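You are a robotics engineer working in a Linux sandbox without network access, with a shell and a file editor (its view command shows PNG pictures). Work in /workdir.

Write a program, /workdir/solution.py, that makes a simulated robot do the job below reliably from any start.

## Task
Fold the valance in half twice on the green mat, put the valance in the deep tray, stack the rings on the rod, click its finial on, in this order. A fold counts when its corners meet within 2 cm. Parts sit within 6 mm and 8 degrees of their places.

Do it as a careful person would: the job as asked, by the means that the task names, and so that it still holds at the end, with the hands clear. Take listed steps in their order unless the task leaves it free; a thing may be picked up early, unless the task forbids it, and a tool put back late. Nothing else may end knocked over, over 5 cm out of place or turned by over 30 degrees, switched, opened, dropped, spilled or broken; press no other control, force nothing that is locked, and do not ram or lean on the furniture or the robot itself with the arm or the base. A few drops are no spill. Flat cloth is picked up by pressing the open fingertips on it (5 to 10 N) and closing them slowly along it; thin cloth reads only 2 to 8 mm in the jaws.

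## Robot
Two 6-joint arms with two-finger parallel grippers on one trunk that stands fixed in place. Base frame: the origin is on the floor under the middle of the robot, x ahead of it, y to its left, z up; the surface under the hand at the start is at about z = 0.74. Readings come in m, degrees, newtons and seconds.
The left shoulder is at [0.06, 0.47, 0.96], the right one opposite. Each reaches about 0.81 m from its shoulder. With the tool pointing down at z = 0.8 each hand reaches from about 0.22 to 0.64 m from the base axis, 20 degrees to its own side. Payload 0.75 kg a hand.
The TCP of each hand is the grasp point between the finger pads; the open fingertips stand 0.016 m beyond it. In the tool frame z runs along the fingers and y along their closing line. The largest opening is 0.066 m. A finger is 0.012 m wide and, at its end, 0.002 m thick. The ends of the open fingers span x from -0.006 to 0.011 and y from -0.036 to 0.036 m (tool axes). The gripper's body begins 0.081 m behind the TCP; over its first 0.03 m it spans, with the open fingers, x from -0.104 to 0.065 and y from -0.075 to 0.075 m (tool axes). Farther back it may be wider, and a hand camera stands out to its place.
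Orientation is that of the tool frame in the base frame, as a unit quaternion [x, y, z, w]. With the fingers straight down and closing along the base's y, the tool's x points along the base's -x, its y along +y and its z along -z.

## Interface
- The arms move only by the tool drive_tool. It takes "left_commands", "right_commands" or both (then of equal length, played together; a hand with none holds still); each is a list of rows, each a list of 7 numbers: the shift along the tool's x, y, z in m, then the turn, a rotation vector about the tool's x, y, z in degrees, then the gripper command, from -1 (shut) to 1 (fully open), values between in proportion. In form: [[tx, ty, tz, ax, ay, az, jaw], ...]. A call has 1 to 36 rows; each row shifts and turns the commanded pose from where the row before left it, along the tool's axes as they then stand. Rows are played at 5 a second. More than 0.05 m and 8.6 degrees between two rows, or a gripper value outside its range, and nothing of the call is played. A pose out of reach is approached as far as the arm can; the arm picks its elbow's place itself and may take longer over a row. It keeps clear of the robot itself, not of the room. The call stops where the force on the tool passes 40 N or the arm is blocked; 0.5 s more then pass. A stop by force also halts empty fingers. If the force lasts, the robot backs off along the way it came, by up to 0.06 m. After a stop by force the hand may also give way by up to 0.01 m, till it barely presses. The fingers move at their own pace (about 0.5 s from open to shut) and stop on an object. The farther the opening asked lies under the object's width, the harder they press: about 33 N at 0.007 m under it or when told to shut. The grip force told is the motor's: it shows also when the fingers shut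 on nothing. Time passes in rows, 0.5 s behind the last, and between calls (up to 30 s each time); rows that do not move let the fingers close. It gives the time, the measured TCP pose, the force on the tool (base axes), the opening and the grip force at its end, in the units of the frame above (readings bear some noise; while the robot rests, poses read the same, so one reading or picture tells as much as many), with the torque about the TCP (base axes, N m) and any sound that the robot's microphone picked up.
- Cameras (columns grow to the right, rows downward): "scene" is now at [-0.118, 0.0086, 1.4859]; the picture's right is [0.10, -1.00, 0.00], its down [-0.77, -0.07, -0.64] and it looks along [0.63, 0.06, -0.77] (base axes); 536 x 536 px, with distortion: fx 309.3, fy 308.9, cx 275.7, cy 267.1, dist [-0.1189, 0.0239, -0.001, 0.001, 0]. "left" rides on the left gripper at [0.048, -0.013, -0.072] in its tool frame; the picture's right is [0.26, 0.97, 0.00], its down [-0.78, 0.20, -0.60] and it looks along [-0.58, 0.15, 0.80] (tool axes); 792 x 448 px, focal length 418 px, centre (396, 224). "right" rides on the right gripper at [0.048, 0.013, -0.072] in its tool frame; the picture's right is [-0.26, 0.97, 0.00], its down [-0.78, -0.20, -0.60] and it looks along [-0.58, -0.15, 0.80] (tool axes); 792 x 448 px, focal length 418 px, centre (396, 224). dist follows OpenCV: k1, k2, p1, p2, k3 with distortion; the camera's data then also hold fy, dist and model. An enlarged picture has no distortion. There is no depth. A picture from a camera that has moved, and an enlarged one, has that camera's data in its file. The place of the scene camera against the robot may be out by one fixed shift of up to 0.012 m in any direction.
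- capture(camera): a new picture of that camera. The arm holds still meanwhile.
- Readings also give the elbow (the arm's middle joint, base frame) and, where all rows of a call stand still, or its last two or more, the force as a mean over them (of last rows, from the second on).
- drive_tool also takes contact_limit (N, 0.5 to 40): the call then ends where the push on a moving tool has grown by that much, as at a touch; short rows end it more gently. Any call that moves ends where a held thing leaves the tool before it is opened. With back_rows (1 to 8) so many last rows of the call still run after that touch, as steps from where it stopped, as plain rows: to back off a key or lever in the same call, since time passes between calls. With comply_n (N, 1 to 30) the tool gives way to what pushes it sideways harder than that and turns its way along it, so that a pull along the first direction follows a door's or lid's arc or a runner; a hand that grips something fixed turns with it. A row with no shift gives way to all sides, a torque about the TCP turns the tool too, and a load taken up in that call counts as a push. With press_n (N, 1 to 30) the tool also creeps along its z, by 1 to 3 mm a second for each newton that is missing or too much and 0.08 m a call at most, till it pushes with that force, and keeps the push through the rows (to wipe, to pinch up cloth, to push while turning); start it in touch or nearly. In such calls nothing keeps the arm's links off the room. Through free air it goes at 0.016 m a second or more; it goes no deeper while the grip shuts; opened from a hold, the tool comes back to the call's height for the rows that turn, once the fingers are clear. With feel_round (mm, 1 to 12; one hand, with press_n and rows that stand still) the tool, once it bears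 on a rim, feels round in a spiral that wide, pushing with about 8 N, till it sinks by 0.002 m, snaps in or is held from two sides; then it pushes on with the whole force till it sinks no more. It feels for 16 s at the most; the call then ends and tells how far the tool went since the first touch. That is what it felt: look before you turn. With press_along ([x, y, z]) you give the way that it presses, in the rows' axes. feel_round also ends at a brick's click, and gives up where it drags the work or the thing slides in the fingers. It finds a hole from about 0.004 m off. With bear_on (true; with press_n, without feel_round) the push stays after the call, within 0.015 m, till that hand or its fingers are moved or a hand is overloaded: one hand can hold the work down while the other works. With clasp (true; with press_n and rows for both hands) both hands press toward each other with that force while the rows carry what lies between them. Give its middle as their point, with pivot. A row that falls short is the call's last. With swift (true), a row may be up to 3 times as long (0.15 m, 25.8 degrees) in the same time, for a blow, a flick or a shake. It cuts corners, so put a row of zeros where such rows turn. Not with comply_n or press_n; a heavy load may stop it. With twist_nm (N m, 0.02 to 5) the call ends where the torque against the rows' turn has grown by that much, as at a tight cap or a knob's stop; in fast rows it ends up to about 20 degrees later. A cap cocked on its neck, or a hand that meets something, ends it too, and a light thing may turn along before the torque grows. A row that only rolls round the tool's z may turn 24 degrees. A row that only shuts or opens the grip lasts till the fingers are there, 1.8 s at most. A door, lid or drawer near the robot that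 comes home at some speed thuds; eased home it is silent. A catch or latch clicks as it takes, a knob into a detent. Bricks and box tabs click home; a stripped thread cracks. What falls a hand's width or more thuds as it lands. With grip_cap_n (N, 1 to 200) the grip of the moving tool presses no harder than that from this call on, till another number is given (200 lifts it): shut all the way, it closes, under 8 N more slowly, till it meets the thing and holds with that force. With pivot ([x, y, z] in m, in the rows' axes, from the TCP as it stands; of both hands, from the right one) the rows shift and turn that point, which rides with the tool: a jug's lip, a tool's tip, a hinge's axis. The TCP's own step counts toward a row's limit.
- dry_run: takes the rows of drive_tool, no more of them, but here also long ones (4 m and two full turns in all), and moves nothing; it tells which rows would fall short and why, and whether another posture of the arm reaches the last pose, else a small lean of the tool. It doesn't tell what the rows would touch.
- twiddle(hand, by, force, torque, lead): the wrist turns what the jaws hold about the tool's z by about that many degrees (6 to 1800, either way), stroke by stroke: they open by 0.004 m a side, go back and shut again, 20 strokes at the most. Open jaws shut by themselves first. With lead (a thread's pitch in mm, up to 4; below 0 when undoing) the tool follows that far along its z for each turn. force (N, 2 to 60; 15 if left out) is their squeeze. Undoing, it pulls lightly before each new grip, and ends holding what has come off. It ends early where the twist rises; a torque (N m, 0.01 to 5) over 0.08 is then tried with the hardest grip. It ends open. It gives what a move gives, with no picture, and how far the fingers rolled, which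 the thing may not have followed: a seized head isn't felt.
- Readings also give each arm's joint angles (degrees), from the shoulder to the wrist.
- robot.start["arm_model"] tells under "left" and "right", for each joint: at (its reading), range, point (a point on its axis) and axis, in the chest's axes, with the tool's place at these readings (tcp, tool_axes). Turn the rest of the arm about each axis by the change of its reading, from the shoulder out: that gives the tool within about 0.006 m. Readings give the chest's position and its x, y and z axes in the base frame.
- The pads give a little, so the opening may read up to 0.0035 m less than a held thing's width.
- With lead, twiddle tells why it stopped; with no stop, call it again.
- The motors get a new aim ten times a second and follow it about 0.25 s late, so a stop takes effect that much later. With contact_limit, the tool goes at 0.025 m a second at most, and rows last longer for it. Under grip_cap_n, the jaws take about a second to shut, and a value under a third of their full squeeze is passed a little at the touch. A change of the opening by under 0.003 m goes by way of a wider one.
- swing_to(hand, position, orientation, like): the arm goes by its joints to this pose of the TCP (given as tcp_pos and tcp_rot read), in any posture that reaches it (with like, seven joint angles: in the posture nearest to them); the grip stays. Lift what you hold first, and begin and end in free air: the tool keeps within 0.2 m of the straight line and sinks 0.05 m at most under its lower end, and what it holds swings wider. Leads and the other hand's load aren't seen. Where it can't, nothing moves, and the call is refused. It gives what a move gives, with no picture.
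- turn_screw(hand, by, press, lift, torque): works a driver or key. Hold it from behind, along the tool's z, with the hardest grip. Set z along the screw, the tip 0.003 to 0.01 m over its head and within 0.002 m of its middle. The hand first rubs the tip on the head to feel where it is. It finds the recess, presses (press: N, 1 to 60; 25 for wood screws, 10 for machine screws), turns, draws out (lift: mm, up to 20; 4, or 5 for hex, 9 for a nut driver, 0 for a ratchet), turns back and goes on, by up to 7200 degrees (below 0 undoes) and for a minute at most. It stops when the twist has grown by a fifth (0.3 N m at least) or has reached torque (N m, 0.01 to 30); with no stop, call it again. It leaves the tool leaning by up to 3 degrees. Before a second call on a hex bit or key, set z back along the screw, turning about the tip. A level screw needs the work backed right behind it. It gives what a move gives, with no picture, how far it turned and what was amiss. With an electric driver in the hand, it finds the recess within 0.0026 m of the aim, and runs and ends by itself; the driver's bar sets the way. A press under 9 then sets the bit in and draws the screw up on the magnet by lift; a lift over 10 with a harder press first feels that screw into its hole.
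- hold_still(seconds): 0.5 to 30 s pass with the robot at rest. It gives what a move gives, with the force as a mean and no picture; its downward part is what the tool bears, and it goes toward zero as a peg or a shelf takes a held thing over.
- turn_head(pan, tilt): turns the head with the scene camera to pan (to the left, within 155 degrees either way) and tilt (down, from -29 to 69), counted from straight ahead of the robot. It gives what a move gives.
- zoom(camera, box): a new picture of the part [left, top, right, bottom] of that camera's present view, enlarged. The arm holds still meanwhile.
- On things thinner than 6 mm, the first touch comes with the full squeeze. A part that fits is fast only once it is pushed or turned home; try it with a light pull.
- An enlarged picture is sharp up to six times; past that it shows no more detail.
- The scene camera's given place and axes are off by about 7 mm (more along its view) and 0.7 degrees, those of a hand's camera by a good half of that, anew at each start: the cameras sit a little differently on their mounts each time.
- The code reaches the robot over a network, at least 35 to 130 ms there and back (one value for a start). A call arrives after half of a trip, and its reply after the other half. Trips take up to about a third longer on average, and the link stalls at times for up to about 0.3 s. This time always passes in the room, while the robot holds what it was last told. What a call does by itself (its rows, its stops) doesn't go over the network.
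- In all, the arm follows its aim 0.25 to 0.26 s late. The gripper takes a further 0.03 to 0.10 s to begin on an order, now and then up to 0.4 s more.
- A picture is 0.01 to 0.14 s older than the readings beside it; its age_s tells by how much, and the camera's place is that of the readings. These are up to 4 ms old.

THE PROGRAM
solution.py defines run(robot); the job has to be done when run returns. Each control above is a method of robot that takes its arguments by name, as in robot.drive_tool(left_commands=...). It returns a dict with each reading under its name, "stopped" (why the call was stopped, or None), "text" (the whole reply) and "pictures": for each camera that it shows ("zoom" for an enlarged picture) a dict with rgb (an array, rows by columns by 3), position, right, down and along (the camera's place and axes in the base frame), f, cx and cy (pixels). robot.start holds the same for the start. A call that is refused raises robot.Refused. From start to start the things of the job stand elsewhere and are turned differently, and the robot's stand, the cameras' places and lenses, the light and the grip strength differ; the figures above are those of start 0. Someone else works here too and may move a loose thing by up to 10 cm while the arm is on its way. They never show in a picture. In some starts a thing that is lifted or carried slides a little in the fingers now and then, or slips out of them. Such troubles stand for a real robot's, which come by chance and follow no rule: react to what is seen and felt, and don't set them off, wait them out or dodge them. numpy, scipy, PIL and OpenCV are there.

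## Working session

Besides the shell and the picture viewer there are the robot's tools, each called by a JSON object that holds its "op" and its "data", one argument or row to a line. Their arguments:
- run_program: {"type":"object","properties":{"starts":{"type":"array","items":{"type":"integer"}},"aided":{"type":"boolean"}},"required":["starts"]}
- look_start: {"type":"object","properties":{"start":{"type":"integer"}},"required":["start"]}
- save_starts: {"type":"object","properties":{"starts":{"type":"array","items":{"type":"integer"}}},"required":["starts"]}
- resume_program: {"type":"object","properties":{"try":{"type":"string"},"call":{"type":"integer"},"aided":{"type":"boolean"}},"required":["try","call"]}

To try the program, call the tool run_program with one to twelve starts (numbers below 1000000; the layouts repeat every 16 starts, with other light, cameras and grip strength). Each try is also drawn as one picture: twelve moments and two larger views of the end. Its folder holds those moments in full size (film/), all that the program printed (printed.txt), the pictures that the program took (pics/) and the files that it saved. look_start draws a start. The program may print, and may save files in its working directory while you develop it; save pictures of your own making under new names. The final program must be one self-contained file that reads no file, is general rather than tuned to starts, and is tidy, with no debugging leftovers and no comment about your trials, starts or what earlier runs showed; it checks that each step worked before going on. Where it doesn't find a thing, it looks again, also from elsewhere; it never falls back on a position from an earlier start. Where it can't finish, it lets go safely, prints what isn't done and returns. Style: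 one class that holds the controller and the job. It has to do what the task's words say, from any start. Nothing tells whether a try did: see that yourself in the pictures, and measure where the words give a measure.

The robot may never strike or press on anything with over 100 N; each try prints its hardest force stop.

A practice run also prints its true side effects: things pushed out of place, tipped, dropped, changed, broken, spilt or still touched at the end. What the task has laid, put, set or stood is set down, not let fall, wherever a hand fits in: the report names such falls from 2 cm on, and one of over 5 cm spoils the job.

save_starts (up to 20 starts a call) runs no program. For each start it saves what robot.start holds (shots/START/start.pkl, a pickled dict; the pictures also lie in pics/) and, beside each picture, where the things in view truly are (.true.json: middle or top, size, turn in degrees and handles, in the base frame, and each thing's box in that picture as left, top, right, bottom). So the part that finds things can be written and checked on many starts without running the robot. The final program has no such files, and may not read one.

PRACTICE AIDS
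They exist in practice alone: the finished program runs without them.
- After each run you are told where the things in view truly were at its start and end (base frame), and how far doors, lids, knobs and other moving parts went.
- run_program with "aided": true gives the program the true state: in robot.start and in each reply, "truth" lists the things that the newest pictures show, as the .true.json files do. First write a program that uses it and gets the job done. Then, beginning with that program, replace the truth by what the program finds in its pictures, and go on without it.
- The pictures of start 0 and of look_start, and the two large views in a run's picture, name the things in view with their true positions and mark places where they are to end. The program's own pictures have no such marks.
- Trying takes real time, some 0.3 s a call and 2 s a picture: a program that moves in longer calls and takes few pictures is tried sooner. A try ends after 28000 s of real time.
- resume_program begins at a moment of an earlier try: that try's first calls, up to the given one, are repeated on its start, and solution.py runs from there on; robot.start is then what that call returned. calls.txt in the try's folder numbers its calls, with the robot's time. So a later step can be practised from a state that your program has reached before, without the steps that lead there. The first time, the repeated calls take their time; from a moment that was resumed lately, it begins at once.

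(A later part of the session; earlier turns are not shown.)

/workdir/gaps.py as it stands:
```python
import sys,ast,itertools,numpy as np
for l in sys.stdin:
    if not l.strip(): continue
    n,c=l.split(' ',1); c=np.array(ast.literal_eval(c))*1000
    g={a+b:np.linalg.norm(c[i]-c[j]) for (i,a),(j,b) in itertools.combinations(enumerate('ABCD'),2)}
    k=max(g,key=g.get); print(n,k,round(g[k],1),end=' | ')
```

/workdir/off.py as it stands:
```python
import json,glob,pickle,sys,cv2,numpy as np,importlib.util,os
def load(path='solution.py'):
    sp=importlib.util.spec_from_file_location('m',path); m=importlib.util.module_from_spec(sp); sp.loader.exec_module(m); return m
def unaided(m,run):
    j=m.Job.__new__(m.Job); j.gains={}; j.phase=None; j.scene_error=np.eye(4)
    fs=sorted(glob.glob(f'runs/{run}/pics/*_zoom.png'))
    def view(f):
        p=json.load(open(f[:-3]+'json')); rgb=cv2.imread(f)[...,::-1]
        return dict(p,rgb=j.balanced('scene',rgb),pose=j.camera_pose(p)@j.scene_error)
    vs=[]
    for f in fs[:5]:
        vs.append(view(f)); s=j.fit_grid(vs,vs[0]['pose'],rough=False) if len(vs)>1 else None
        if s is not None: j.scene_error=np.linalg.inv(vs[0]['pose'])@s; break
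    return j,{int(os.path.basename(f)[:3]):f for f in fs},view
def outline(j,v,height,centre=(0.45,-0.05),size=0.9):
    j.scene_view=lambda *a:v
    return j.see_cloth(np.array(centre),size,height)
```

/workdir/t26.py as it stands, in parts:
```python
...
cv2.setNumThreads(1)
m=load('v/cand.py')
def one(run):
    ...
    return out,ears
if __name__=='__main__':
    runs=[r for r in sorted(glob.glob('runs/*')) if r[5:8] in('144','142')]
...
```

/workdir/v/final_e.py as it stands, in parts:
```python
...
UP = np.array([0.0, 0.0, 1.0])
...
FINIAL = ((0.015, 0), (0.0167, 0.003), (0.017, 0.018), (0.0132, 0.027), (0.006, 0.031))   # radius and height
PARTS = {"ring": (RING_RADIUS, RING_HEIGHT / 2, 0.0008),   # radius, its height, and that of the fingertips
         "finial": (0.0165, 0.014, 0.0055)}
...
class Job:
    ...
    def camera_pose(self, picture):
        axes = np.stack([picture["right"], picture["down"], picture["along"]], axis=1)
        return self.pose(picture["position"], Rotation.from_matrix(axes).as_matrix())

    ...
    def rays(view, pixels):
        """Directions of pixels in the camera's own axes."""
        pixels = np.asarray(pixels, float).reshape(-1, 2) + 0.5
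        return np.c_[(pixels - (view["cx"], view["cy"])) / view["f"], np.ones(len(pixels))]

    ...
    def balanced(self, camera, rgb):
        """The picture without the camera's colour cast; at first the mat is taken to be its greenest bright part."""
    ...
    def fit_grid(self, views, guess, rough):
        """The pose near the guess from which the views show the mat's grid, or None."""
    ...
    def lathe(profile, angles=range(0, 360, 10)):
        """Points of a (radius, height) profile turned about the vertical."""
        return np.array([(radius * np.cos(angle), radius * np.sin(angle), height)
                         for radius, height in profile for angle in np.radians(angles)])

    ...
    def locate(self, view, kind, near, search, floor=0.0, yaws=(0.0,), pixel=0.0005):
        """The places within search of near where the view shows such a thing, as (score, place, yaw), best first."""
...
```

```bash
cd /workdir; python3 gaps.py <<'E'
496 [[0.326, -0.24, 0.746], [0.331, -0.244, 0.748], [0.329, -0.235, 0.749], [0.331, -0.251, 0.753]]
497 [[0.29, -0.308, 0.748], [0.292, -0.313, 0.749], [0.293, -0.304, 0.749], [0.297, -0.318, 0.753]]
498 [[0.287, -0.293, 0.746], [0.297, -0.291, 0.749], [0.291, -0.285, 0.751], [0.294, -0.298, 0.753]]
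499 [[0.285, -0.293, 0.746], [0.295, -0.288, 0.749], [0.289, -0.284, 0.751], [0.288, -0.295, 0.751]]
500 [[0.292, -0.313, 0.746], [0.3, -0.313, 0.748], [0.298, -0.306, 0.75], [0.301, -0.318, 0.753]]
501 [[0.318, -0.323, 0.746], [0.324, -0.318, 0.749], [0.32, -0.308, 0.75], [0.326, -0.319, 0.754]]
502 [[0.394, -0.175, 0.746], [0.401, -0.177, 0.749], [0.4, -0.171, 0.751], [0.401, -0.182, 0.753]]
503 [[0.36, -0.258, 0.746], [0.359, -0.276, 0.75], [0.357, -0.267, 0.751], [0.365, -0.27, 0.757]]
504 [[0.295, -0.292, 0.746], [0.302, -0.293, 0.75], [0.304, -0.288, 0.751], [0.303, -0.303, 0.756]]
505 [[0.317, -0.285, 0.746], [0.327, -0.283, 0.748], [0.324, -0.278, 0.75], [0.323, -0.29, 0.755]]
506 [[0.293, -0.214, 0.746], [0.3, -0.225, 0.749], [0.297, -0.217, 0.751], [0.299, -0.226, 0.753]]
507 [[0.314, -0.287, 0.748], [0.318, -0.293, 0.749], [0.316, -0.286, 0.751], [0.319, -0.299, 0.753]]
E
echo; cat src/70_rings.py; sed -n '250,340p' runs/145_start499/calls.txt | awk '{printf "%s %s %s;", $1,$2,substr($4,1,5)}'; grep -n -i stop runs/145_start499/calls.txt | head; ls runs/145_start499/pics/*.png | sed 's#.*/##; s/.png//' | tail -90 | tr '\n' ' '
```

```text
496 CD 16.6 | 497 CD 15.1 | 498 CD 13.5 | 499 AB 11.6 | 500 CD 12.7 | 501 AC 15.7 | 502 AD 12.1 | 503 AB 18.5 | 504 AD 16.9 | 505 CD 13.0 | 506 AD 15.1 | 507 AD 13.9 | 
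    # ------------------------------------------------------------------ rings and finial

    def survey(self):
        """Park the left hand and note the rod, the rings on it, the small tray, the wall and the loose parts."""
        self.park("left")
        centre = np.array([0.48, 0.42])
        view = self.scene_view(self.at(centre, 0), 0.65)
        rod = self.find(view, "rod", centre, 0.3, pixel=0.001)
        if rod is None:
            rod = self.search("rod")
        if rod is None:
            raise Failed("the rod is not to be seen")
        self.rod = rod
        self.ring_tray = self.find_tray(view, "ring tray", np.array([0.36, 0.36]))
        rgb, places = self.top_view(view, (0.5, 0.6), 0.4, pixel=0.002)
        self.wall = places[0, np.argmax(self.is_mat(rgb).mean(axis=0) > 0.3), 1] + 0.012
        self.count_rings()
        view = self.without(view, "rod", self.at(self.rod, 0))
        self.loose = [(kind, place) for kind in PARTS for score, place, _ in self.locate(view, kind, centre, 0.3, 0.002, pixel=0.001)
                      if score > LIKE_ENOUGH[kind] and place[1] < self.wall - 0.02]

    def count_rings(self):
        """Count the rings on the rod: each shows a little more brown beside the shaft than the one under it."""
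        view = self.scene_view(self.at(self.rod, 0.04), 0.2)
        likeness = self.likeness("ring", view["rgb"], 0.0004)[0]
        for _ in range(2):
            rod = self.find(view, "rod", self.rod, 0.008)
            self.rod = self.rod if rod is None else rod
            covered = self.silhouette(view, self.shape("rod")[2:], self.at(self.rod, 0))
            for self.stacked in range(7):
                ring = self.silhouette(view, self.shape("ring"), self.at(self.rod, BASE_HEIGHT + self.stacked * RING_HEIGHT))
                if likeness[ring > covered].sum() <= 0:
                    break
                covered |= ring

    def search(self, kind, wide=True):
        """Look for a thing from elsewhere: behind the rod and over the mat with the hand camera, and all over with the head."""
        spots = [] if kind == "rod" else [(self.rod + (0.09, 0.02), -60)]
        if wide:
            spots += [((x, y), -20) for x in (0.33, 0.52, 0.7) for y in (0.48, 0.28, 0.08)]
        for spot, yaw in spots:
            pose = self.downward(self.at(spot, 0), yaw) @ self.pose((0.09, 0, -0.16))
            pose[0, 3] = max(pose[0, 3], 0.26)
            self.move({"left": self.reachable("left", pose)}, speed=0.25, rest=1)
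            view = self.hand_view("left")
            if kind != "rod":
                view = self.without(view, "rod", self.at(self.rod, 0))
            for score, place, _ in self.locate(view, kind, np.array(spot), 0.12, pixel=0.001):
                if score > LIKE_ENOUGH[kind] + 0.15 and not self.given_up(place):
                    return place
        return None

    def given_up(self, place):
        return sum(np.linalg.norm(place - other) < 0.015 for other in self.misses) >= 3

    def in_ring_tray(self, places):
        """How far places lie inside the small tray's outer edge."""
        if self.ring_tray is None:
            return np.full(np.shape(places)[:-1], -1.0)
        centre, yaw = self.ring_tray
        return (RING_TRAY[:2] / 2 - np.abs((places - centre) @ self.turn(np.radians(yaw) * UP)[:2, :2])).min(axis=-1)

    def floor_at(self, place):
        """Height of what a part at this place lies on."""
        return TRAY_FLOOR * (self.in_ring_tray(place) > 0)

    def rim_room(self, pose, gap, place):
        """How far the fingertips stay from the small tray's rim, on the side of the part at place."""
        tips = np.array([(x, y * (gap / 2 + 0.002), 0, 1) for x in (-0.006, 0.006) for y in (-1, 1)]) @ pose.T
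        if tips[:, 2].min() > MAT_Z + RING_TRAY[2] + 0.001:
            return 1.0
        inside = self.in_ring_tray(tips[:, :2])
        return inside.min() - TRAY_RIM if self.floor_at(place) else -inside.max()

    def crowding(self, pose, gap, place):
        """How close the left hand comes, at this pose, to all but the part at place."""
        fingers = [(x * (0.006 + 0.2 * up), y * (gap / 2 + 0.003 + 0.4 * up), -up)
                   for up in np.arange(0, 0.1, 0.01) for x in (-1, 0, 1) for y in (-1, 1)]
        body = [(x, y, -0.097) for x in np.linspace(-0.107, 0.062, 10) for y in np.linspace(-0.075, 0.075, 9)]
        camera = [(x, y, -0.078) for x in (0.035, 0.06) for y in (-0.035, -0.013, 0.01)]
        points = np.array(fingers + body + camera) @ pose[:3, :3].T + pose[:3, 3] - MAT_Z * UP
        posts = [(*self.rod, BASE_RADIUS, BASE_HEIGHT), (*self.rod, SHAFT_RADIUS, PEG_TOP)]
        posts += [(*other, PARTS[kind][0], 2 * PARTS[kind][1] + self.floor_at(other))
                  for kind, other in self.loose if np.linalg.norm(other - place) > 0.025]
        posts = np.array(posts)[:, None]
        room = np.maximum(np.linalg.norm(points[:, :2] - posts[..., :2], axis=2) - posts[..., 2], points[:, 2] - posts[..., 3])
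        cost = 10 * max(0.016 - min(room.min(), self.wall - points[:, 1].max()), 0)
        cost += 10 * max(0.178 - points[points[:, 2] < 0.13, 0].min(initial=1), 0)
        return cost + 3 * np.clip(0.005 - self.rim_room(pose, gap, place), 0, 0.007)

    def grasp_pose(self, kind, place, yaw, lean):
        """The pose that has the part's widest girth between the pads and the fingertips just off the floor."""
        middle, clearance = PARTS[kind][1:]
        pose = self.downward(self.at(place, self.floor_at(place) + middle), yaw, lean)
        return self.shifted(pose, (middle - clearance - 0.005 * np.linalg.norm(pose[:2, 2])) / -pose[2, 2] * pose[:3, 2])

    def hover_pose(self, grasp):
        """A pose above all things from which the hand camera has the place of a grasp between the fingers."""
        hover = grasp @ self.pose((0.04, 0, -0.11))
        hover[2, 3] = MAT_Z + PEG_TOP + 0.025
        return hover

    def choose_grasp(self, kind, place, gap):
        """The yaw and lean that keep the hand clear of other things and let it reach both the part and the rod."""
        upright = self.downward(self.at(self.rod, PEG_TOP + 0.012), self.bearing("left", self.rod))
        needed = self.apart(upright, self.reachable("left", upright))[1]
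        choices = []
        for yaw in range(-110, 111, 10):
            for lean in (-10, -5, 0, 3, 6, 10, 15, 20, 25, 30, 35):
                grasp = self.grasp_pose(kind, place, yaw, lean)
                poses = [self.hover_pose(grasp), self.shifted(grasp, 0.03 * UP), grasp]
                if max(self.wrist_span("left", pose) for pose in poses) <= REACH:
                    cost = sum(self.crowding(pose, gap, place) for pose in poses[::2])
                    cost += 0.00005 * abs(yaw - self.bearing("left", place)) + 0.00003 * (lean - needed) ** 2
                    choices.append((cost + (0.003 if kind == "finial" else 0.0005) * max(needed - lean, 0), yaw, lean, poses))
        for _, yaw, lean, poses in sorted(choices, key=lambda choice: choice[0])[:25]:
            if self.can_reach("left", poses):
                return yaw, lean
        return None

    def holds(self, kind):
        return abs(self.state["left_finger_gap"] - 2 * PARTS[kind][0] + 0.001) < 0.005

    def nudge(self, grasp, shift):
        """Put the shut fingertips into a ring and slide it along."""
        path = [self.shifted(grasp, np.r_[part * shift, height]) for part, height in ((0, 0.1), (0, 0.03), (0, 0.001), (1, 0.001))]
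        self.move({"left": [self.reachable("left", pose) for pose in path[:2]]}, speed=0.15, gap=0.002)
        self.move({"left": [self.reachable("left", pose) for pose in path[2:]]}, speed=0.04, rest=1)
        self.move({"left": [self.reachable("left", self.shifted(grasp, np.r_[0.85 * shift, height])) for height in (0.001, 0.1)]},
                  speed=0.15)

    def pick_up(self, kind, place):
        """Take a part with the left hand.  Gives the hand's pose there and the place of the part's foot in the hand, or None."""
        gap = 2 * PARTS[kind][0] + 0.012
        angles = self.choose_grasp(kind, place, gap)
        self.note(kind, place*1000, angles)
        if angles is None:
            return None
        self.move({"left": self.hover_pose(self.grasp_pose(kind, place, *angles))}, speed=0.25, gap=gap, rest=1)
        view = self.without(self.hand_view("left"), "rod", self.at(self.rod, 0))
        self.dbh(kind, view, place)
        place = self.find(view, kind, place, 0.02, self.floor_at(place))
        if place is None:
            self.note('not there'); self.snap('nothere',size=0,hands=['left'])
            return None
        grasp = self.grasp_pose(kind, place, *angles)
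        if kind == "ring" and self.floor_at(place) and self.rim_room(grasp, gap, place) < 0.001:
            self.note('nudge')
            self.nudge(grasp, 0.032 * self.unit(self.ring_tray[0] - place))
            return None
        above = self.reachable("left", self.shifted(grasp, 0.1 * UP))
        self.move({"left": [above, self.shifted(grasp, 0.03 * UP)]}, speed=0.15)
        self.move({"left": grasp}, speed=0.05, rest=1)
        self.settle(["left"], 0.0015, 1)
        for cap in (12, 200):
            self.grip(["left"], 0.0, grip_cap_n=cap)
        taken, held = self.where("left"), self.holds(kind)
        if not held:
            self.st('missed',['left'])
            self.grip(["left"], gap)
        self.move({"left": [self.shifted(grasp, 0.03 * UP), above]}, speed=0.15)
        self.anchor("left")
        foot = self.at(place, self.floor_at(place))
        return (grasp, np.linalg.inv(taken) @ self.pose(foot, self.turn(np.radians(angles[0]) * UP))) if held else None

    def over_rod(self, held, height, back=0.0):
        """The hand's pose that holds a part upright with its foot at this height on the rod's axis, or short of it."""
        frame = self.pose(self.at(self.rod, height), self.turn(np.radians(self.bearing("left", self.rod)) * UP))
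        frame = frame @ self.pose((-back, 0, 0))
        for lean in np.radians(np.arange(30)):
            pose = frame @ self.pose(axes=self.turn((0, -lean, 0))) @ np.linalg.inv(held)
            if self.wrist_span("left", pose) <= REACH:
                break
        return pose

    def take_aim(self, kind, held):
        """Look from just short of the rod at both it and the part.  Gives the part's place in the hand, or None."""
        self.move({"left": self.over_rod(held, PEG_TOP + 0.02, 0.08 if kind == "ring" else 0.14)}, rest=1)
        view = self.hand_view("left")
        hand = view["pose"] @ np.linalg.inv(self.mounted(view["mount"], self.errors["left"])) @ self.pose(TIP)
        foot = (hand @ held)[:3, 3]
        ray, matches = self.unit(foot - view["pose"][:3, 3]), []
        for slide in np.arange(-0.005, 0.0091, 0.001):
            near = foot + slide * ray
            matches += [(score - 4 * abs(slide), np.r_[place, near[2]])
                        for score, place, _ in self.locate(view, kind, near, 0.01, near[2] - MAT_Z, pixel=0.0003)]
        score, foot = max(matches, key=lambda match: match[0], default=(0, None))
        self.note(np.array([m[0] for m in matches])*100)
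        if score < LIKE_ENOUGH[kind] or not self.holds(kind):
            return None
        rod = self.find(self.without(view, kind, foot), "rod", self.rod, 0.015)
        self.dbg(kind, view, hand, held, foot, rod)
        if rod is None:
            return None
        self.rod = rod
        return self.pose((np.linalg.inv(hand) @ np.r_[foot, 1])[:3], held[:3, :3])

    def put_back(self):
        """Set what the left hand holds down where it was taken."""
        (kind, grasp), self.carried = self.carried, None
        if self.state["left_finger_gap"] < 0.003:
            return
        self.move({"left": [self.reachable("left", self.shifted(grasp, 0.11 * UP)), self.shifted(grasp, 0.03 * UP)]})
        self.move({"left": self.shifted(grasp, 0.001 * UP)}, speed=0.05, rest=1)
        self.grip(["left"], 2 * PARTS[kind][0] + 0.012, 2)
        self.move({"left": self.reachable("left", self.shifted(grasp, 0.11 * UP))}, speed=0.15)

    def bring(self, kind, place):
        """Fetch a part and hold it just over the rod's peg.  Gives its pose in the hand, or None."""
        self.misses.append(place)
        taken = self.pick_up(kind, place)
        if taken is None:
            return None
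        self.carried, held = (kind, taken[0]), taken[1]
        for _ in range(3):
            aimed = self.take_aim(kind, held)
            if aimed is not None:
                self.move({"left": [self.over_rod(aimed, PEG_TOP + lift) for lift in (0.015, 0.003)]}, speed=0.1)
                self.settle(["left"], 0.0007)
            if not self.holds(kind):
                break
            if aimed is not None:
                return aimed
            self.survey()
        self.put_back()
        return None

    def leave_rod(self, kind, held):
        self.carried = None
        self.grip(["left"], 2 * PARTS[kind][0] + 0.014, 2)
        self.move({"left": [self.over_rod(held, height) for height in (SHAFT_TOP, PEG_TOP + 0.035)]}, speed=0.15)

    def stack_rings(self):
        expected = 0
        for _ in range(20):
            self.survey()
            rings = [place for kind, place in self.loose if kind == "ring" and not self.given_up(place)]
            expected = max(expected, self.stacked + len(rings))
            self.note('rings', self.stacked, len(rings))
            place = max(rings, key=lambda ring: ring[0]) if rings else self.search("ring", wide=self.stacked < expected)
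            if place is None:
                break
            held = self.bring("ring", place)
            if held is not None:
                heights = SHAFT_TOP - 0.008, BASE_HEIGHT + self.stacked * RING_HEIGHT + 0.001
                self.move({"left": [self.over_rod(held, height) for height in heights]}, speed=0.05, rest=1)
                self.st('ring down',['left'])
                self.leave_rod("ring", held)
        if self.stacked < expected or not expected:
            raise Failed(f"only {self.stacked} rings are on the rod")

    def finial_is_on(self):
        self.park("left")
        view = self.scene_view(self.at(self.rod, SHAFT_TOP), 0.2)
        return self.find(view, "finial", self.rod, 0.005, SHAFT_TOP) is not None

    def find_peg(self, held):
        """Lower the finial over the peg, trying round about while it stands on it.  Gives its place in the hand, or None."""
        for x, y in ((0, 0), (3, 0), (-3, 0), (0, 3), (0, -3), (6, 0), (-6, 0)):
            tried = held @ self.pose((x / 1000, y / 1000, 0))
            self.move({"left": self.over_rod(tried, PEG_TOP + 0.003)}, speed=0.05)
            self.settle(["left"], 0.0007)
            self.move({"left": self.over_rod(tried, SHAFT_TOP + 0.003)}, speed=0.02, rest=1)
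            self.st(f'peg {x} {y} foot {((self.where("left") @ held)[2, 3]-MAT_Z)*1000:.1f}',['left'])
            if (self.where("left") @ held)[2, 3] < MAT_Z + PEG_TOP - 0.004:
                return tried
            self.move({"left": self.over_rod(tried, PEG_TOP + 0.005)}, speed=0.05)
        return None

    def press_finial(self, held):
        """Press harder and harder till the finial snaps."""
        for depth in (0.008, 0.013, 0.018):
            self.move({"left": self.over_rod(held, SHAFT_TOP - depth)}, speed=0.02, rest=1)
            self.st('press',['left'])
            if any(sound in str(self.state.get("heard")) for sound in ("snap", "click")):
                return True
        return False

    def click_finial(self):
        for _ in range(6):
            self.survey()
            balls = [place for kind, place in self.loose if kind == "finial" and not self.given_up(place)]
            place = balls[0] if balls else self.search("finial")
            if place is None:
                break
            held = self.bring("finial", place)
            if held is None:
                continue
            held = self.find_peg(held)
            if held is None:
                self.put_back()
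                continue
            clicked = self.press_finial(held)
            self.move({"left": self.over_rod(held, SHAFT_TOP - 0.002)}, speed=0.05)
            self.leave_rod("finial", held)
            self.note('clicked', clicked)
            if self.finial_is_on() and clicked:
                return
        raise Failed("the finial is not clicked on")
250 377.1 dry_r;251 378.9 drive;252 378.9 captu;253 380.8 drive;254 382.2 drive;255 383.0 drive;256 384.7 drive;257 385.5 drive;258 386.9 drive;259 388.9 drive;260 388.9 captu;261 391.3 drive;262 392.1 drive;263 392.8 drive;264 393.7 drive;265 395.7 drive;266 396.9 drive;267 398.1 drive;268 400.7 drive;269 400.8 zoom;270 401.7 zoom;271 402.3 dry_r;272 403.9 drive;273 404.0 captu;274 405.8 drive;275 407.2 drive;276 408.0 drive;277 409.7 drive;278 411.0 drive;279 412.4 drive;280 414.4 drive;281 414.4 captu;282 416.9 drive;283 417.6 drive;284 418.4 drive;285 419.3 drive;286 421.1 drive;287 422.2 drive;288 423.4 drive;289 426.1 drive;290 426.2 zoom;291 427.1 zoom;292 430.2 drive;293 430.2 captu;294 433.1 drive;295 433.2 zoom;296 434.2 zoom;297 434.9 dry_r;298 436.9 drive;299 436.9 captu;300 438.8 drive;301 440.2 drive;302 441.1 drive;303 442.6 drive;304 443.4 drive;305 444.8 drive;306 446.4 drive;307 446.4 captu;308 449.5 drive;309 452.1 drive;310 452.9 swing;311 452.9 zoom;312 453.9 zoom;313 454.6 dry_r;314 456.7 drive;315 456.8 captu;316 458.7 drive;317 460.1 drive;318 460.8 drive;319 462.2 drive;320 463.0 drive;321 464.4 drive;322 465.9 drive;323 465.9 captu;324 469.1 drive;325 469.9 drive;326 470.6 drive;327 471.5 drive;328 472.3 drive;329 473.1 drive;330 474.1 drive;331 474.9 drive;332 476.2 drive;333 477.3 drive;334 478.1 drive;335 478.9 drive;336 479.6 drive;337 480.5 drive;338 481.9 drive;339 482.9 drive;340 483.6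 drive;024_zoom 025_zoom 026_zoom 045_zoom 062_zoom 063_zoom 076_zoom 089_zoom 101_zoom 117_zoom 118_zoom 126_zoom 134_zoom 142_zoom 150_zoom 151_zoom 152_zoom 162_zoom 178_zoom 179_zoom 187_zoom 194_zoom 195_zoom 204_zoom 207_zoom 208_zoom 211_left 219_left 229_zoom 230_zoom 233_left 241_left 251_zoom 252_zoom 255_left 266_zoom 267_zoom 270_left 277_left 287_zoom 288_zoom 291_left 299_left 309_zoom 310_zoom 313_left 322_left 331_zoom 332_zoom 334_left 336_zoom 337_zoom 341_left 349_left 353_zoom 354_zoom 357_left 366_left 419_zoom 420_zoom 423_left 431_left 433_zoom 434_zoom 437_left 439_zoom 440_zoom 442_left 444_zoom 445_zoom 451_zoom 452_zoom 455_left 463_left 465_zoom 466_zoom 468_left 470_zoom 471_zoom 473_left 475_zoom 476_zoom 482_zoom 483_zoom 487_left 494_left 511_zoom 513_zoom 514_zoom 518_left 
```

View /workdir/runs/145_start499/film.png

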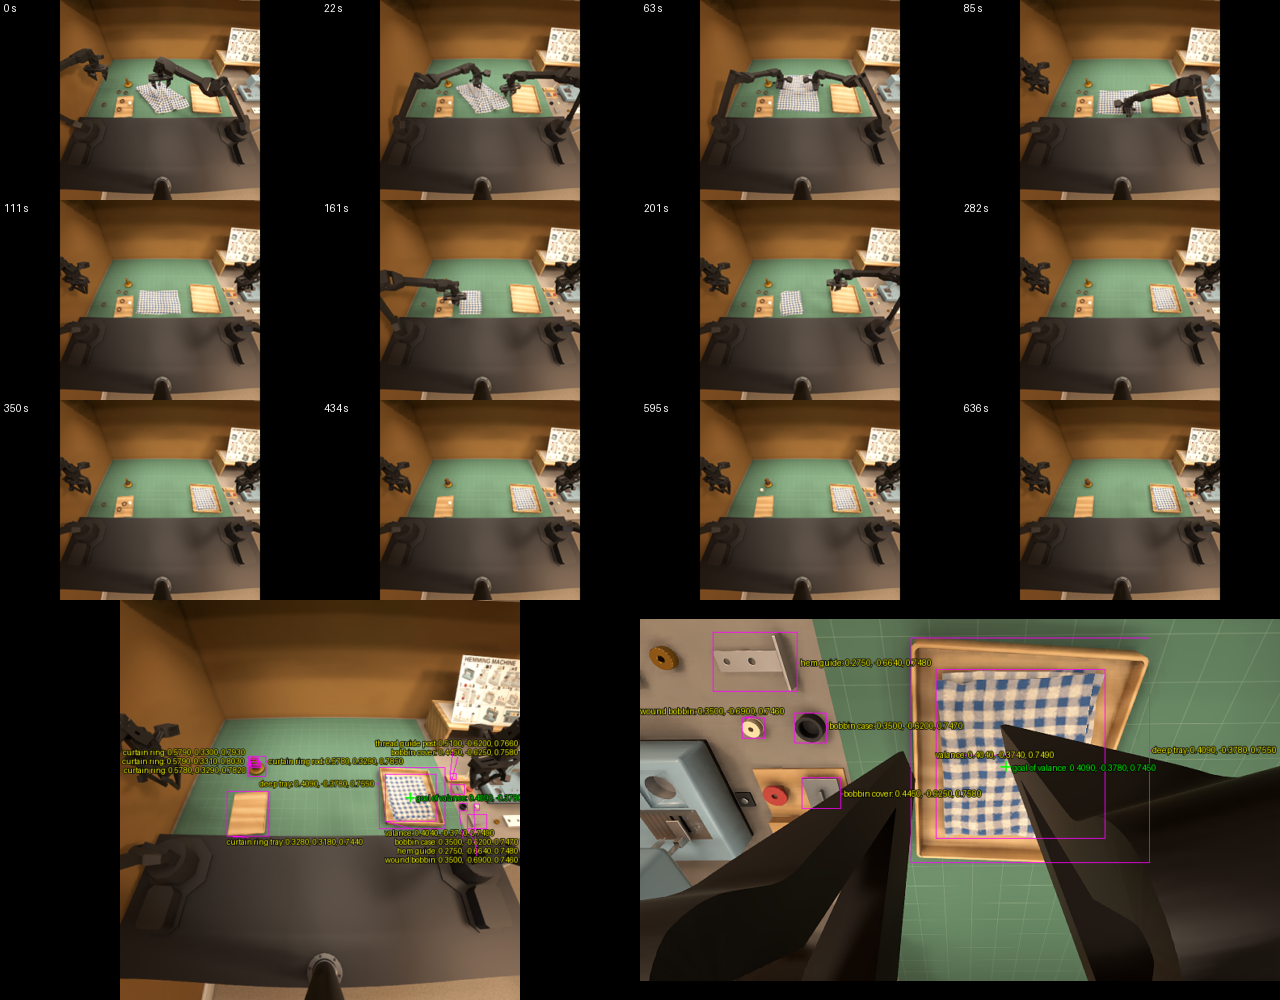

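```bash
cd /workdir; python3 - <<'E'
import cv2,numpy as np
ims=[]
for k in(341,349,357,366,423,431,437,442,455,463,468,473,487,494,518,0):
    im=cv2.imread(f'runs/145_start499/pics/{k:03d}_left.png'); im=cv2.resize(im,(400,226),interpolation=cv2.INTER_AREA); cv2.putText(im,str(k),(5,20),0,0.7,(255,255,255),2); ims.append(im)
top=np.vstack([np.hstack(ims[i:i+4]) for i in range(0,16,4)])
z=[]
for k in(336,353,419,433,439,451,465,482):
    im=cv2.imread(f'runs/145_start499/pics/{k:03d}_zoom.png'); im=cv2.resize(im,(200,200),interpolation=cv2.INTER_AREA); cv2.putText(im,str(k),(5,20),0,0.6,(255,255,255),2); z.append(im)
cv2.imwrite('v/t.png',np.vstack([top,np.hstack(z)]))
E
sed -n '340,472p' runs/145_start499/calls.txt | awk '{printf "%s %s %s;", $1,$2,substr($4,1,2)}'; cat src/53_locate.py
```

```text
340 483.6 dr;341 484.4 dr;342 485.2 dr;343 486.0 dr;344 487.3 dr;345 488.3 dr;346 489.1 dr;347 489.9 dr;348 490.6 dr;349 491.5 dr;350 492.9 dr;351 493.9 dr;352 494.6 dr;353 495.4 dr;354 496.2 dr;355 497.0 dr;356 498.3 dr;357 499.3 dr;358 500.1 dr;359 500.9 dr;360 501.6 dr;361 502.6 dr;362 504.0 dr;363 505.0 dr;364 506.1 dr;365 506.9 dr;366 507.7 dr;367 509.1 dr;368 510.2 dr;369 511.8 dr;370 513.2 dr;371 514.4 dr;372 515.8 dr;373 518.0 dr;374 518.0 zo;375 518.8 zo;376 519.3 dr;377 521.3 dr;378 521.4 ca;379 523.2 dr;380 524.5 dr;381 525.3 dr;382 526.9 dr;383 527.7 dr;384 529.0 dr;385 530.2 dr;386 530.3 ca;387 532.6 dr;388 532.6 zo;389 533.4 zo;390 536.1 dr;391 536.2 ca;392 538.6 dr;393 538.6 zo;394 539.5 zo;395 542.4 dr;396 542.5 ca;397 545.0 dr;398 545.1 zo;399 546.1 zo;400 549.4 dr;401 550.7 dr;402 551.9 dr;403 553.3 dr;404 555.5 dr;405 555.5 zo;406 556.5 zo;407 557.1 dr;408 559.1 dr;409 559.2 ca;410 561.1 dr;411 562.5 dr;412 564.3 dr;413 565.0 dr;414 566.4 dr;415 567.6 dr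;416 567.7 ca;417 570.2 dr;418 570.3 zo;419 571.2 zo;420 574.1 dr;421 574.1 ca;422 576.6 dr;423 576.7 zo;424 577.6 zo;425 580.6 dr;426 580.6 ca;427 583.1 dr;428 583.1 zo;429 584.1 zo;430 587.4 dr;431 588.7 dr;432 589.9 dr;433 591.3 dr;434 593.5 dr;435 593.6 zo;436 594.5 zo;437 595.2 dr;438 597.1 dr;439 597.2 ca;440 599.2 dr;441 600.6 dr;442 602.6 dr;443 603.3 dr;444 604.8 dr;445 606.0 dr;446 606.0 ca;447 609.1 dr;448 609.9 dr;449 610.7 dr;450 611.5 dr;451 612.3 dr;452 613.0 dr;453 613.8 dr;454 614.6 dr;455 616.0 dr;456 617.4 dr;457 618.5 dr;458 619.7 dr;459 620.7 dr;460 621.9 dr;461 623.1 dr;462 625.2 dr;463 625.3 zo;464 626.3 dr;465 626.4 zo;466 627.4 zo;467 628.0 dr;468 630.6 dr;469 630.6 ca;470 632.3 dr;471 633.3 dr;472 635.9 dr;    # ------------------------------------------------------------------ finding solid things

    @staticmethod
    def lathe(profile, angles=range(0, 360, 10)):
        """Points of a (radius, height) profile turned about the vertical."""
        return np.array([(radius * np.cos(angle), radius * np.sin(angle), height)
                         for radius, height in profile for angle in np.radians(angles)])

    def shape(self, kind):
        """A thing as convex parts, with the origin under its middle."""
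        arc = np.radians(np.arange(-90, 270, 30))
        if kind == "ring":
            section = np.c_[RING_RADIUS - 0.0038 + 0.0038 * np.cos(arc), RING_HEIGHT / 2 * (1 + np.sin(arc))]
            return [self.lathe(section, (start, start + 15)) for start in range(0, 360, 15)]
        if kind == "rod":
            stack = [(RING_RADIUS, BASE_HEIGHT), (RING_RADIUS, BASE_HEIGHT + (self.stacked - 0.3) * RING_HEIGHT)]
            return [self.lathe(profile) for profile in (
                [(BASE_RADIUS, 0), (BASE_RADIUS, BASE_HEIGHT - 0.001)], stack,
                [(SHAFT_RADIUS, 0), (SHAFT_RADIUS, SHAFT_TOP - 0.005), (0.0085, SHAFT_TOP)], [(0.004, 0), (0.004, PEG_TOP)])]
        if kind == "finial":
            return [self.lathe(FINIAL)]
        size = DEEP_TRAY if kind == "deep tray" else RING_TRAY
        return [size * [(x, y, z) for x in (-0.5, 0.5) for y in (-0.5, 0.5) for z in (0, 1)]]

    def likeness(self, kind, rgb, pixel):
        """How much each pixel looks like the thing, from -1 to 1; the dark fingers and the picture's margin say nothing."""
        red, green, blue = self.colours(rgb)
        if kind == "ring":
            browner = ndimage.white_tophat(1.5 * red - 2.5 * green, int(0.05 / pixel))
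            likeness = np.min([red - green - 0.42, browner - 0.62, blue - green + 0.75], axis=0) / 0.12
        elif kind == "finial":
            likeness = np.maximum(np.min([red - green - 0.22, blue - green + 0.1, blue + 0.45], axis=0), blue - 0.6) / 0.07
        elif kind == "rod":
            likeness = (np.hypot(red - green, blue - green) - 0.3) / 0.15
        else:
            likeness = (np.minimum(red - green, red - blue) - 0.28) / 0.15
        hidden = cv2.dilate(((red < -0.55) & (red - green > 0.2)).astype(np.uint8), self.disc(2))
        return np.clip(likeness, -1, 1) * (1 - hidden), 1.0 - hidden.astype(np.float32)

    def edges(self, rgb):
        """Strength and doubled direction of the edges in a picture, as two channels."""
        red, green, blue = self.colours(rgb)
        slopes = [cv2.Sobel(part, -1, 0, 1) + 1j * cv2.Sobel(part, -1, 1, 0)
                  for part in (2 * (red - green), 2 * (blue - green), green)]
        field = sum(slope ** 2 for slope in slopes)
        field /= (np.sqrt(np.abs(field)) + 0.1) * (np.sqrt(np.abs(field)) + 0.6)
        return np.dstack([field.real, field.imag]).astype(np.float32)

    def depth_map(self, view, parts, foot, level, pixel):
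        """How many pixels each lies inside the outline that the parts, standing at foot, show in a top view at this level."""
        eye, outlines = view["pose"][:3, 3], []
        for part in parts:
            rays = part + foot - eye
            outlines.append((foot - eye - rays * (MAT_Z + level - eye[2]) / rays[:, 2:])[:, 1::-1] / pixel)
        half = int(np.abs(np.vstack(outlines)).max()) + 8
        inside = np.zeros((3 * (2 * half + 1),) * 2, np.uint8)
        for outline in outlines:
            cv2.fillConvexPoly(inside, cv2.convexHull(np.int32(np.round(16 * (3 * (outline + half) + 1)))), 1, shift=4)
        depth = (cv2.distanceTransform(inside, cv2.DIST_L2, 5) - cv2.distanceTransform(1 - inside, cv2.DIST_L2, 5)) / 3
        return cv2.resize(depth, (2 * half + 1,) * 2, interpolation=cv2.INTER_AREA)

    def locate(self, view, kind, near, search, floor=0.0, yaws=(0.0,), pixel=0.0005):
        """The places within search of near where the view shows such a thing, as (score, place, yaw), best first."""
        parts = self.shape(kind)
        level = floor + parts[0][:, 2].mean()
        depths = [self.depth_map(view, [part @ self.turn(np.radians(yaw) * UP).T for part in parts],
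                                 self.at(near, floor), level, pixel) for yaw in yaws]
        steps, most = int(search / pixel) + 1, max(map(len, depths))
        depths = [np.pad(depth, (most - len(depth)) // 2, constant_values=-9) for depth in depths]
        rgb, _ = self.top_view(view, near, (most + 2 * steps) * pixel, level, pixel)
        (likeness, seen), edges = self.likeness(kind, rgb, pixel), self.edges(rgb)

        def mean(picture, weights, signs):
            return (cv2.matchTemplate(picture, np.float32(signs), cv2.TM_CCORR)
                    / np.maximum(cv2.matchTemplate(seen, weights, cv2.TM_CCORR), 0.35 * weights.sum()))

        scores = []
        for depth in depths:
            border, line = depth * np.exp(-depth ** 2 / 8), np.exp(-depth ** 2 / 2)
            normal = np.exp(2j * np.arctan2(*np.gradient(depth)[::-1]))
            colour = np.minimum(mean(likeness, np.abs(border), border), mean(likeness, *[np.maximum(border, 0)] * 2) + 0.2)
            outline = mean(edges * seen[..., None], line, np.dstack([line * normal.real, line * normal.imag]))
            scores.append(0.6 * colour + outline)
        best, found = np.max(scores, axis=0), []
        peaks = (best == ndimage.maximum_filter(best, int(0.03 / pixel))) & (best > 0.3)
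        for row, column in np.argwhere(peaks[1:-1, 1:-1]) + 1:
            index = np.argmax([score[row, column] for score in scores])
            lines = scores[index][row - 1:row + 2, column], scores[index][row, column - 1:column + 2]
            fine = [(a - c) / min(2 * (a - 2 * b + c), -1e-6) for a, b, c in lines]
            place = near[:2] - pixel * (np.array([row, column]) - steps + np.clip(fine, -1, 1))
            found.append((best[row, column], place, yaws[index]))
        return sorted(found, key=lambda item: -item[0])

    def silhouette(self, view, parts, foot):
        mask = np.zeros(view["rgb"].shape[:2], np.uint8)
        for part in parts:
            cv2.fillConvexPoly(mask, cv2.convexHull(np.int32(np.round(self.project(view, part + foot)))), 1)
        return mask

    def without(self, view, kind, foot):
        """The view with a thing blacked out."""
        hidden = cv2.dilate(self.silhouette(view, self.shape(kind), foot), self.disc(2))
        return dict(view, rgb=view["rgb"] * (1 - hidden)[..., None])

    def find(self, view, kind, near, search, floor=0.0, pixel=0.0005):
        """The place of the best match that is good enough, or None."""
        found = self.locate(view, kind, near, search, floor, pixel=pixel)
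        return found[0][1] if found and found[0][0] > LIKE_ENOUGH[kind] else None

    def find_tray(self, view, kind, near):
        """A tray's middle and the direction of its long side in degrees, or None."""
        found = self.locate(view, kind, near, 0.2, yaws=np.arange(-90, 90, 3), pixel=0.003)
        if found and found[0][0] > LIKE_ENOUGH[kind]:
            found = self.locate(view, kind, found[0][1], 0.01, yaws=found[0][2] + np.arange(-3, 3.1, 0.5), pixel=0.001) + found
            return found[0][1:]
        return None
```

View /workdir/v/t.png

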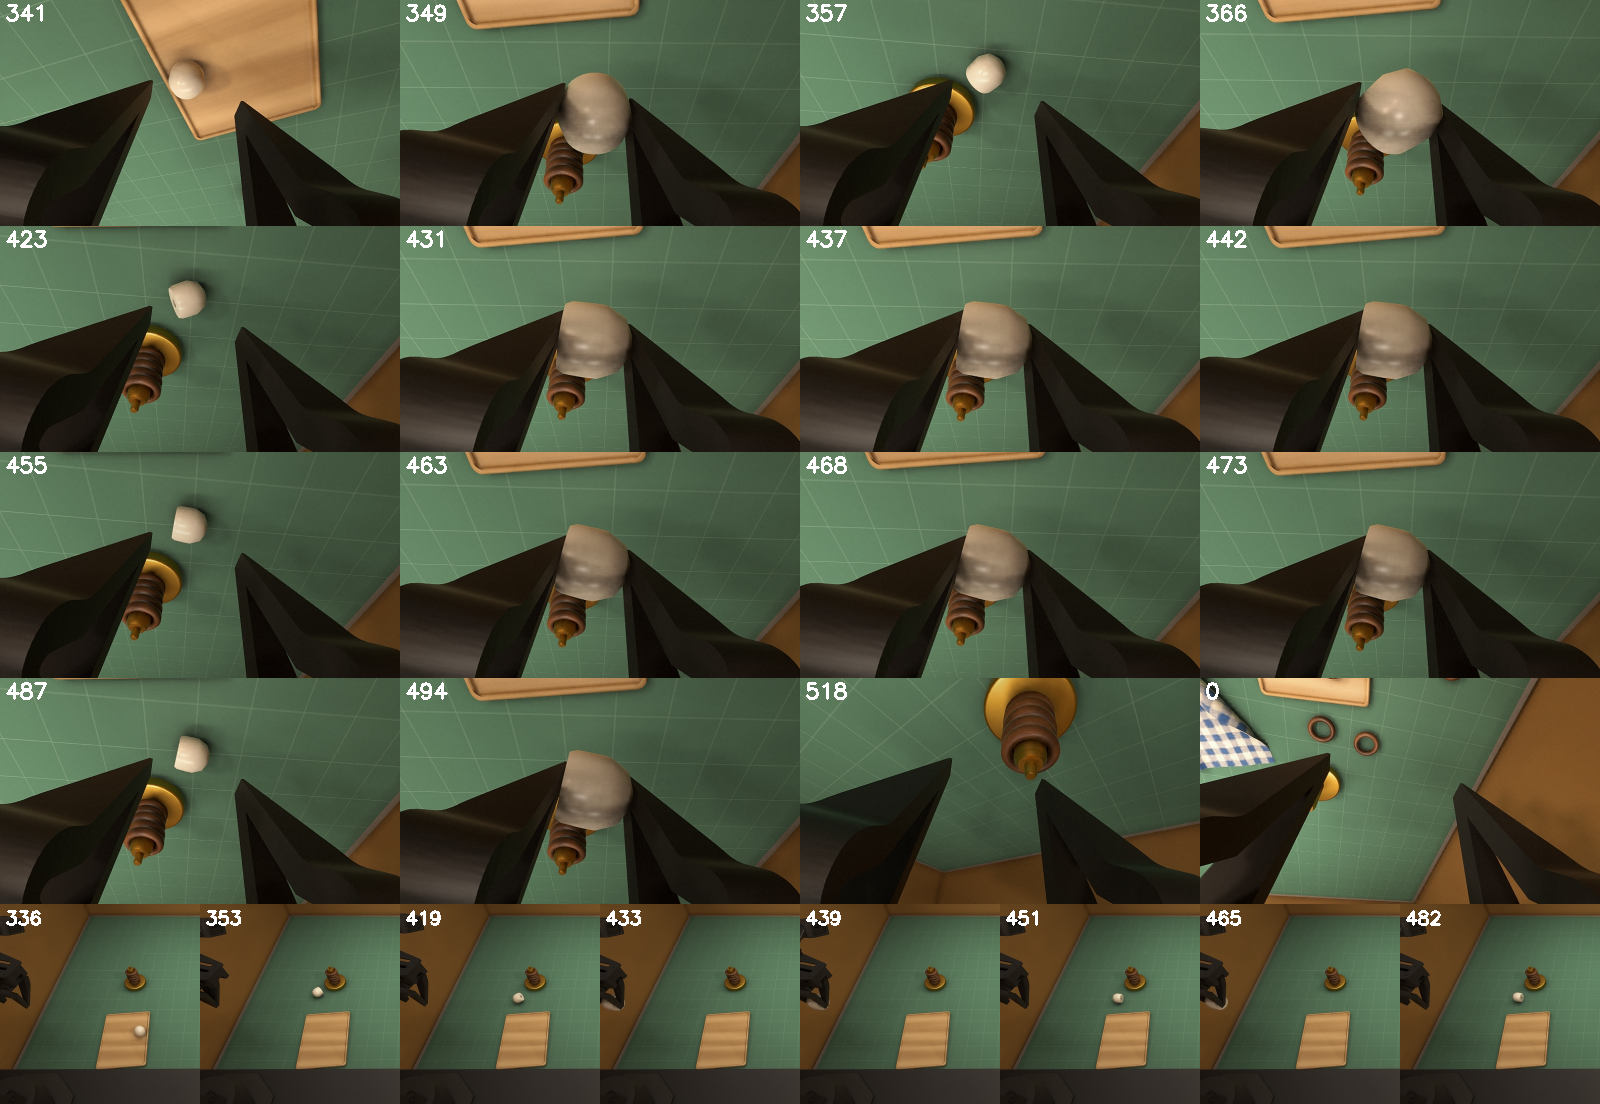

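```bash
cd /workdir; grep -n -A8 'def downward' src/*.py | cut -d- -f3- ; python3 - <<'E'
s=open('/workdir/src/53_locate.py').read()
s=s.replace('''            return [self.lathe(FINIAL)]
''','''            return [self.lathe(FINIAL)]
        if kind == "lying finial":
            return [(self.lathe(FINIAL) - PARTS["finial"][1] * UP)[:, ::-1] + FINIAL[2][0] * UP]
''')
s=s.replace('''        elif kind == "finial":
            likeness''','''        elif kind.endswith("finial"):
            likeness''')
open('/workdir/src/53_locate.py','w').write(s)
E
python3 build.py; cp solution.py v/cand.py; cp v/final_e.py solution.py
cat > t30.py <<'E'
from off import *
from multiprocessing import Pool
import time
cv2.setNumThreads(1)
m=load('v/cand.py')
def one(f):
    j=m.Job.__new__(m.Job); j.gains={}; j.phase=None; j.stacked=5
    d=os.path.dirname(f); j.balanced('left',cv2.imread(sorted(glob.glob(d+'/*_left.png'))[2])[...,::-1])
    p=json.load(open(f[:-3]+'json')); v=dict(p,rgb=j.balanced('left',cv2.imread(f)[...,::-1]),pose=j.camera_pose(p))
    s=j.fit_grid([v],v['pose'],rough=True)
    if s is not None: v['pose']=s
    r=v['pose'][:3,:3]@j.rays(v,[(370,150)])[0]; near=(v['pose'][:3,3]+r*(0.756-v['pose'][2,3])/r[2])[:2]
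    c=[(x[0],x[1],fl) for fl in(0,0.005) for x in j.locate(v,'finial',near,0.04,fl,pixel=0.001)[:1]]
    if not c: return f,None
    sc,near,fl=max(c,key=lambda x:x[0]); t=time.time()
    a=j.locate(v,'finial',near,0.02,fl)[0]; b=j.locate(v,'lying finial',near,0.02,fl,np.arange(0,360,10))[0]
    return f[5:17].replace('start','')+':'+f[-12:-9],s is not None,round(a[0],2),round(b[0],2),int(b[2]),round(time.time()-t,1)
if __name__=='__main__':
    fs=[f'runs/145_start499/pics/{k}_left.png' for k in(341,357,423,455,487)]+[sorted(glob.glob(r+'/pics/*_left.png'))[-2] for r in sorted(glob.glob('runs/14[15]*')+glob.glob('runs/135*')) if '499' not in r]
    for r in Pool(2).map(one,fs): print(*r,end=' | ')
E
timeout 100 python3 t30.py
```

```text
src/10_geom.py:52:    def downward(self, position, yaw=0.0, lean=0.0, roll=0.0):
        """Fingers down, the hand camera looking along yaw; the fingertips lean that way and roll to the left of it."""
        return self.pose(position, Rotation.from_euler("ZXY", [yaw, roll, 180 - lean], degrees=True).as_matrix())

unused methods []
unused constants []
missing set()
1480 lines; longest 137
145_499:341 True 0.73 0.64 260 0.4 | 145_499:357 True 0.94 0.95 140 0.4 | 145_499:423 True 0.76 0.98 110 0.4 | 145_499:455 True 0.73 1.19 80 0.4 | 145_499:487 True 0.7 1.21 80 0.4 | 135_472:371 True 0.61 0.56 250 0.4 | 135_473:301 True 0.74 0.64 320 0.4 | 135_474:380 True 1.19 0.88 340 0.4 | 135_475:345 True 0.69 0.61 260 0.5 | 135_476:289 True 0.68 0.63 270 0.4 | 135_477:277 True 1.14 0.93 350 0.4 | 135_478:290 True 0.73 0.62 280 0.5 | 135_479:308 True 1.16 0.85 310 0.4 | 135_480:290 True 1.12 0.83 340 0.4 | 135_481:298 True 0.99 0.78 340 0.4 | 135_482:322 True 0.72 0.64 280 0.4 | 135_483:278 True 0.72 0.64 250 0.4 | 141_484:296 True 1.14 0.87 320 0.4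 | 141_485:275 True 0.69 0.65 260 0.4 | 141_486:315 True 0.76 0.66 270 0.4 | 141_487:320 True 1.02 0.78 340 0.5 | 141_488:274 True 0.65 0.59 260 0.4 | 141_489:280 True 0.75 0.64 260 0.5 | 141_490:263 True 1.19 0.92 340 0.4 | 141_491:335 True 0.68 0.62 260 0.5 | 141_492:328 True 0.67 0.64 260 0.4 | 141_493:389 True 1.14 0.85 330 0.4 | 141_494:343 True 0.79 0.64 280 0.4 | 141_495:282 True 1.13 0.89 320 0.5 | 145_496:298 True 1.15 0.83 70 0.4 | 145_497:311 True 0.98 0.78 340 0.4 | 145_498:278 True 0.8 0.72 290 0.5 | 145_500:271 True 1.13 0.84 320 0.4 | 145_501:323 True 0.69 0.65 260 0.4 | 145_502:286 True 0.75 0.66 270 0.4 | 145_503:322 True 0.98 0.75 70 0.5 | 145_504:319 True 0.56 0.54 260 0.4 | 145_505:299 True 0.8 0.69 270 0.4 | 145_506:297 True 1.2 0.91 330 0.5 | 145_507:318 True 0.71 0.64 260 0.4 | 
```

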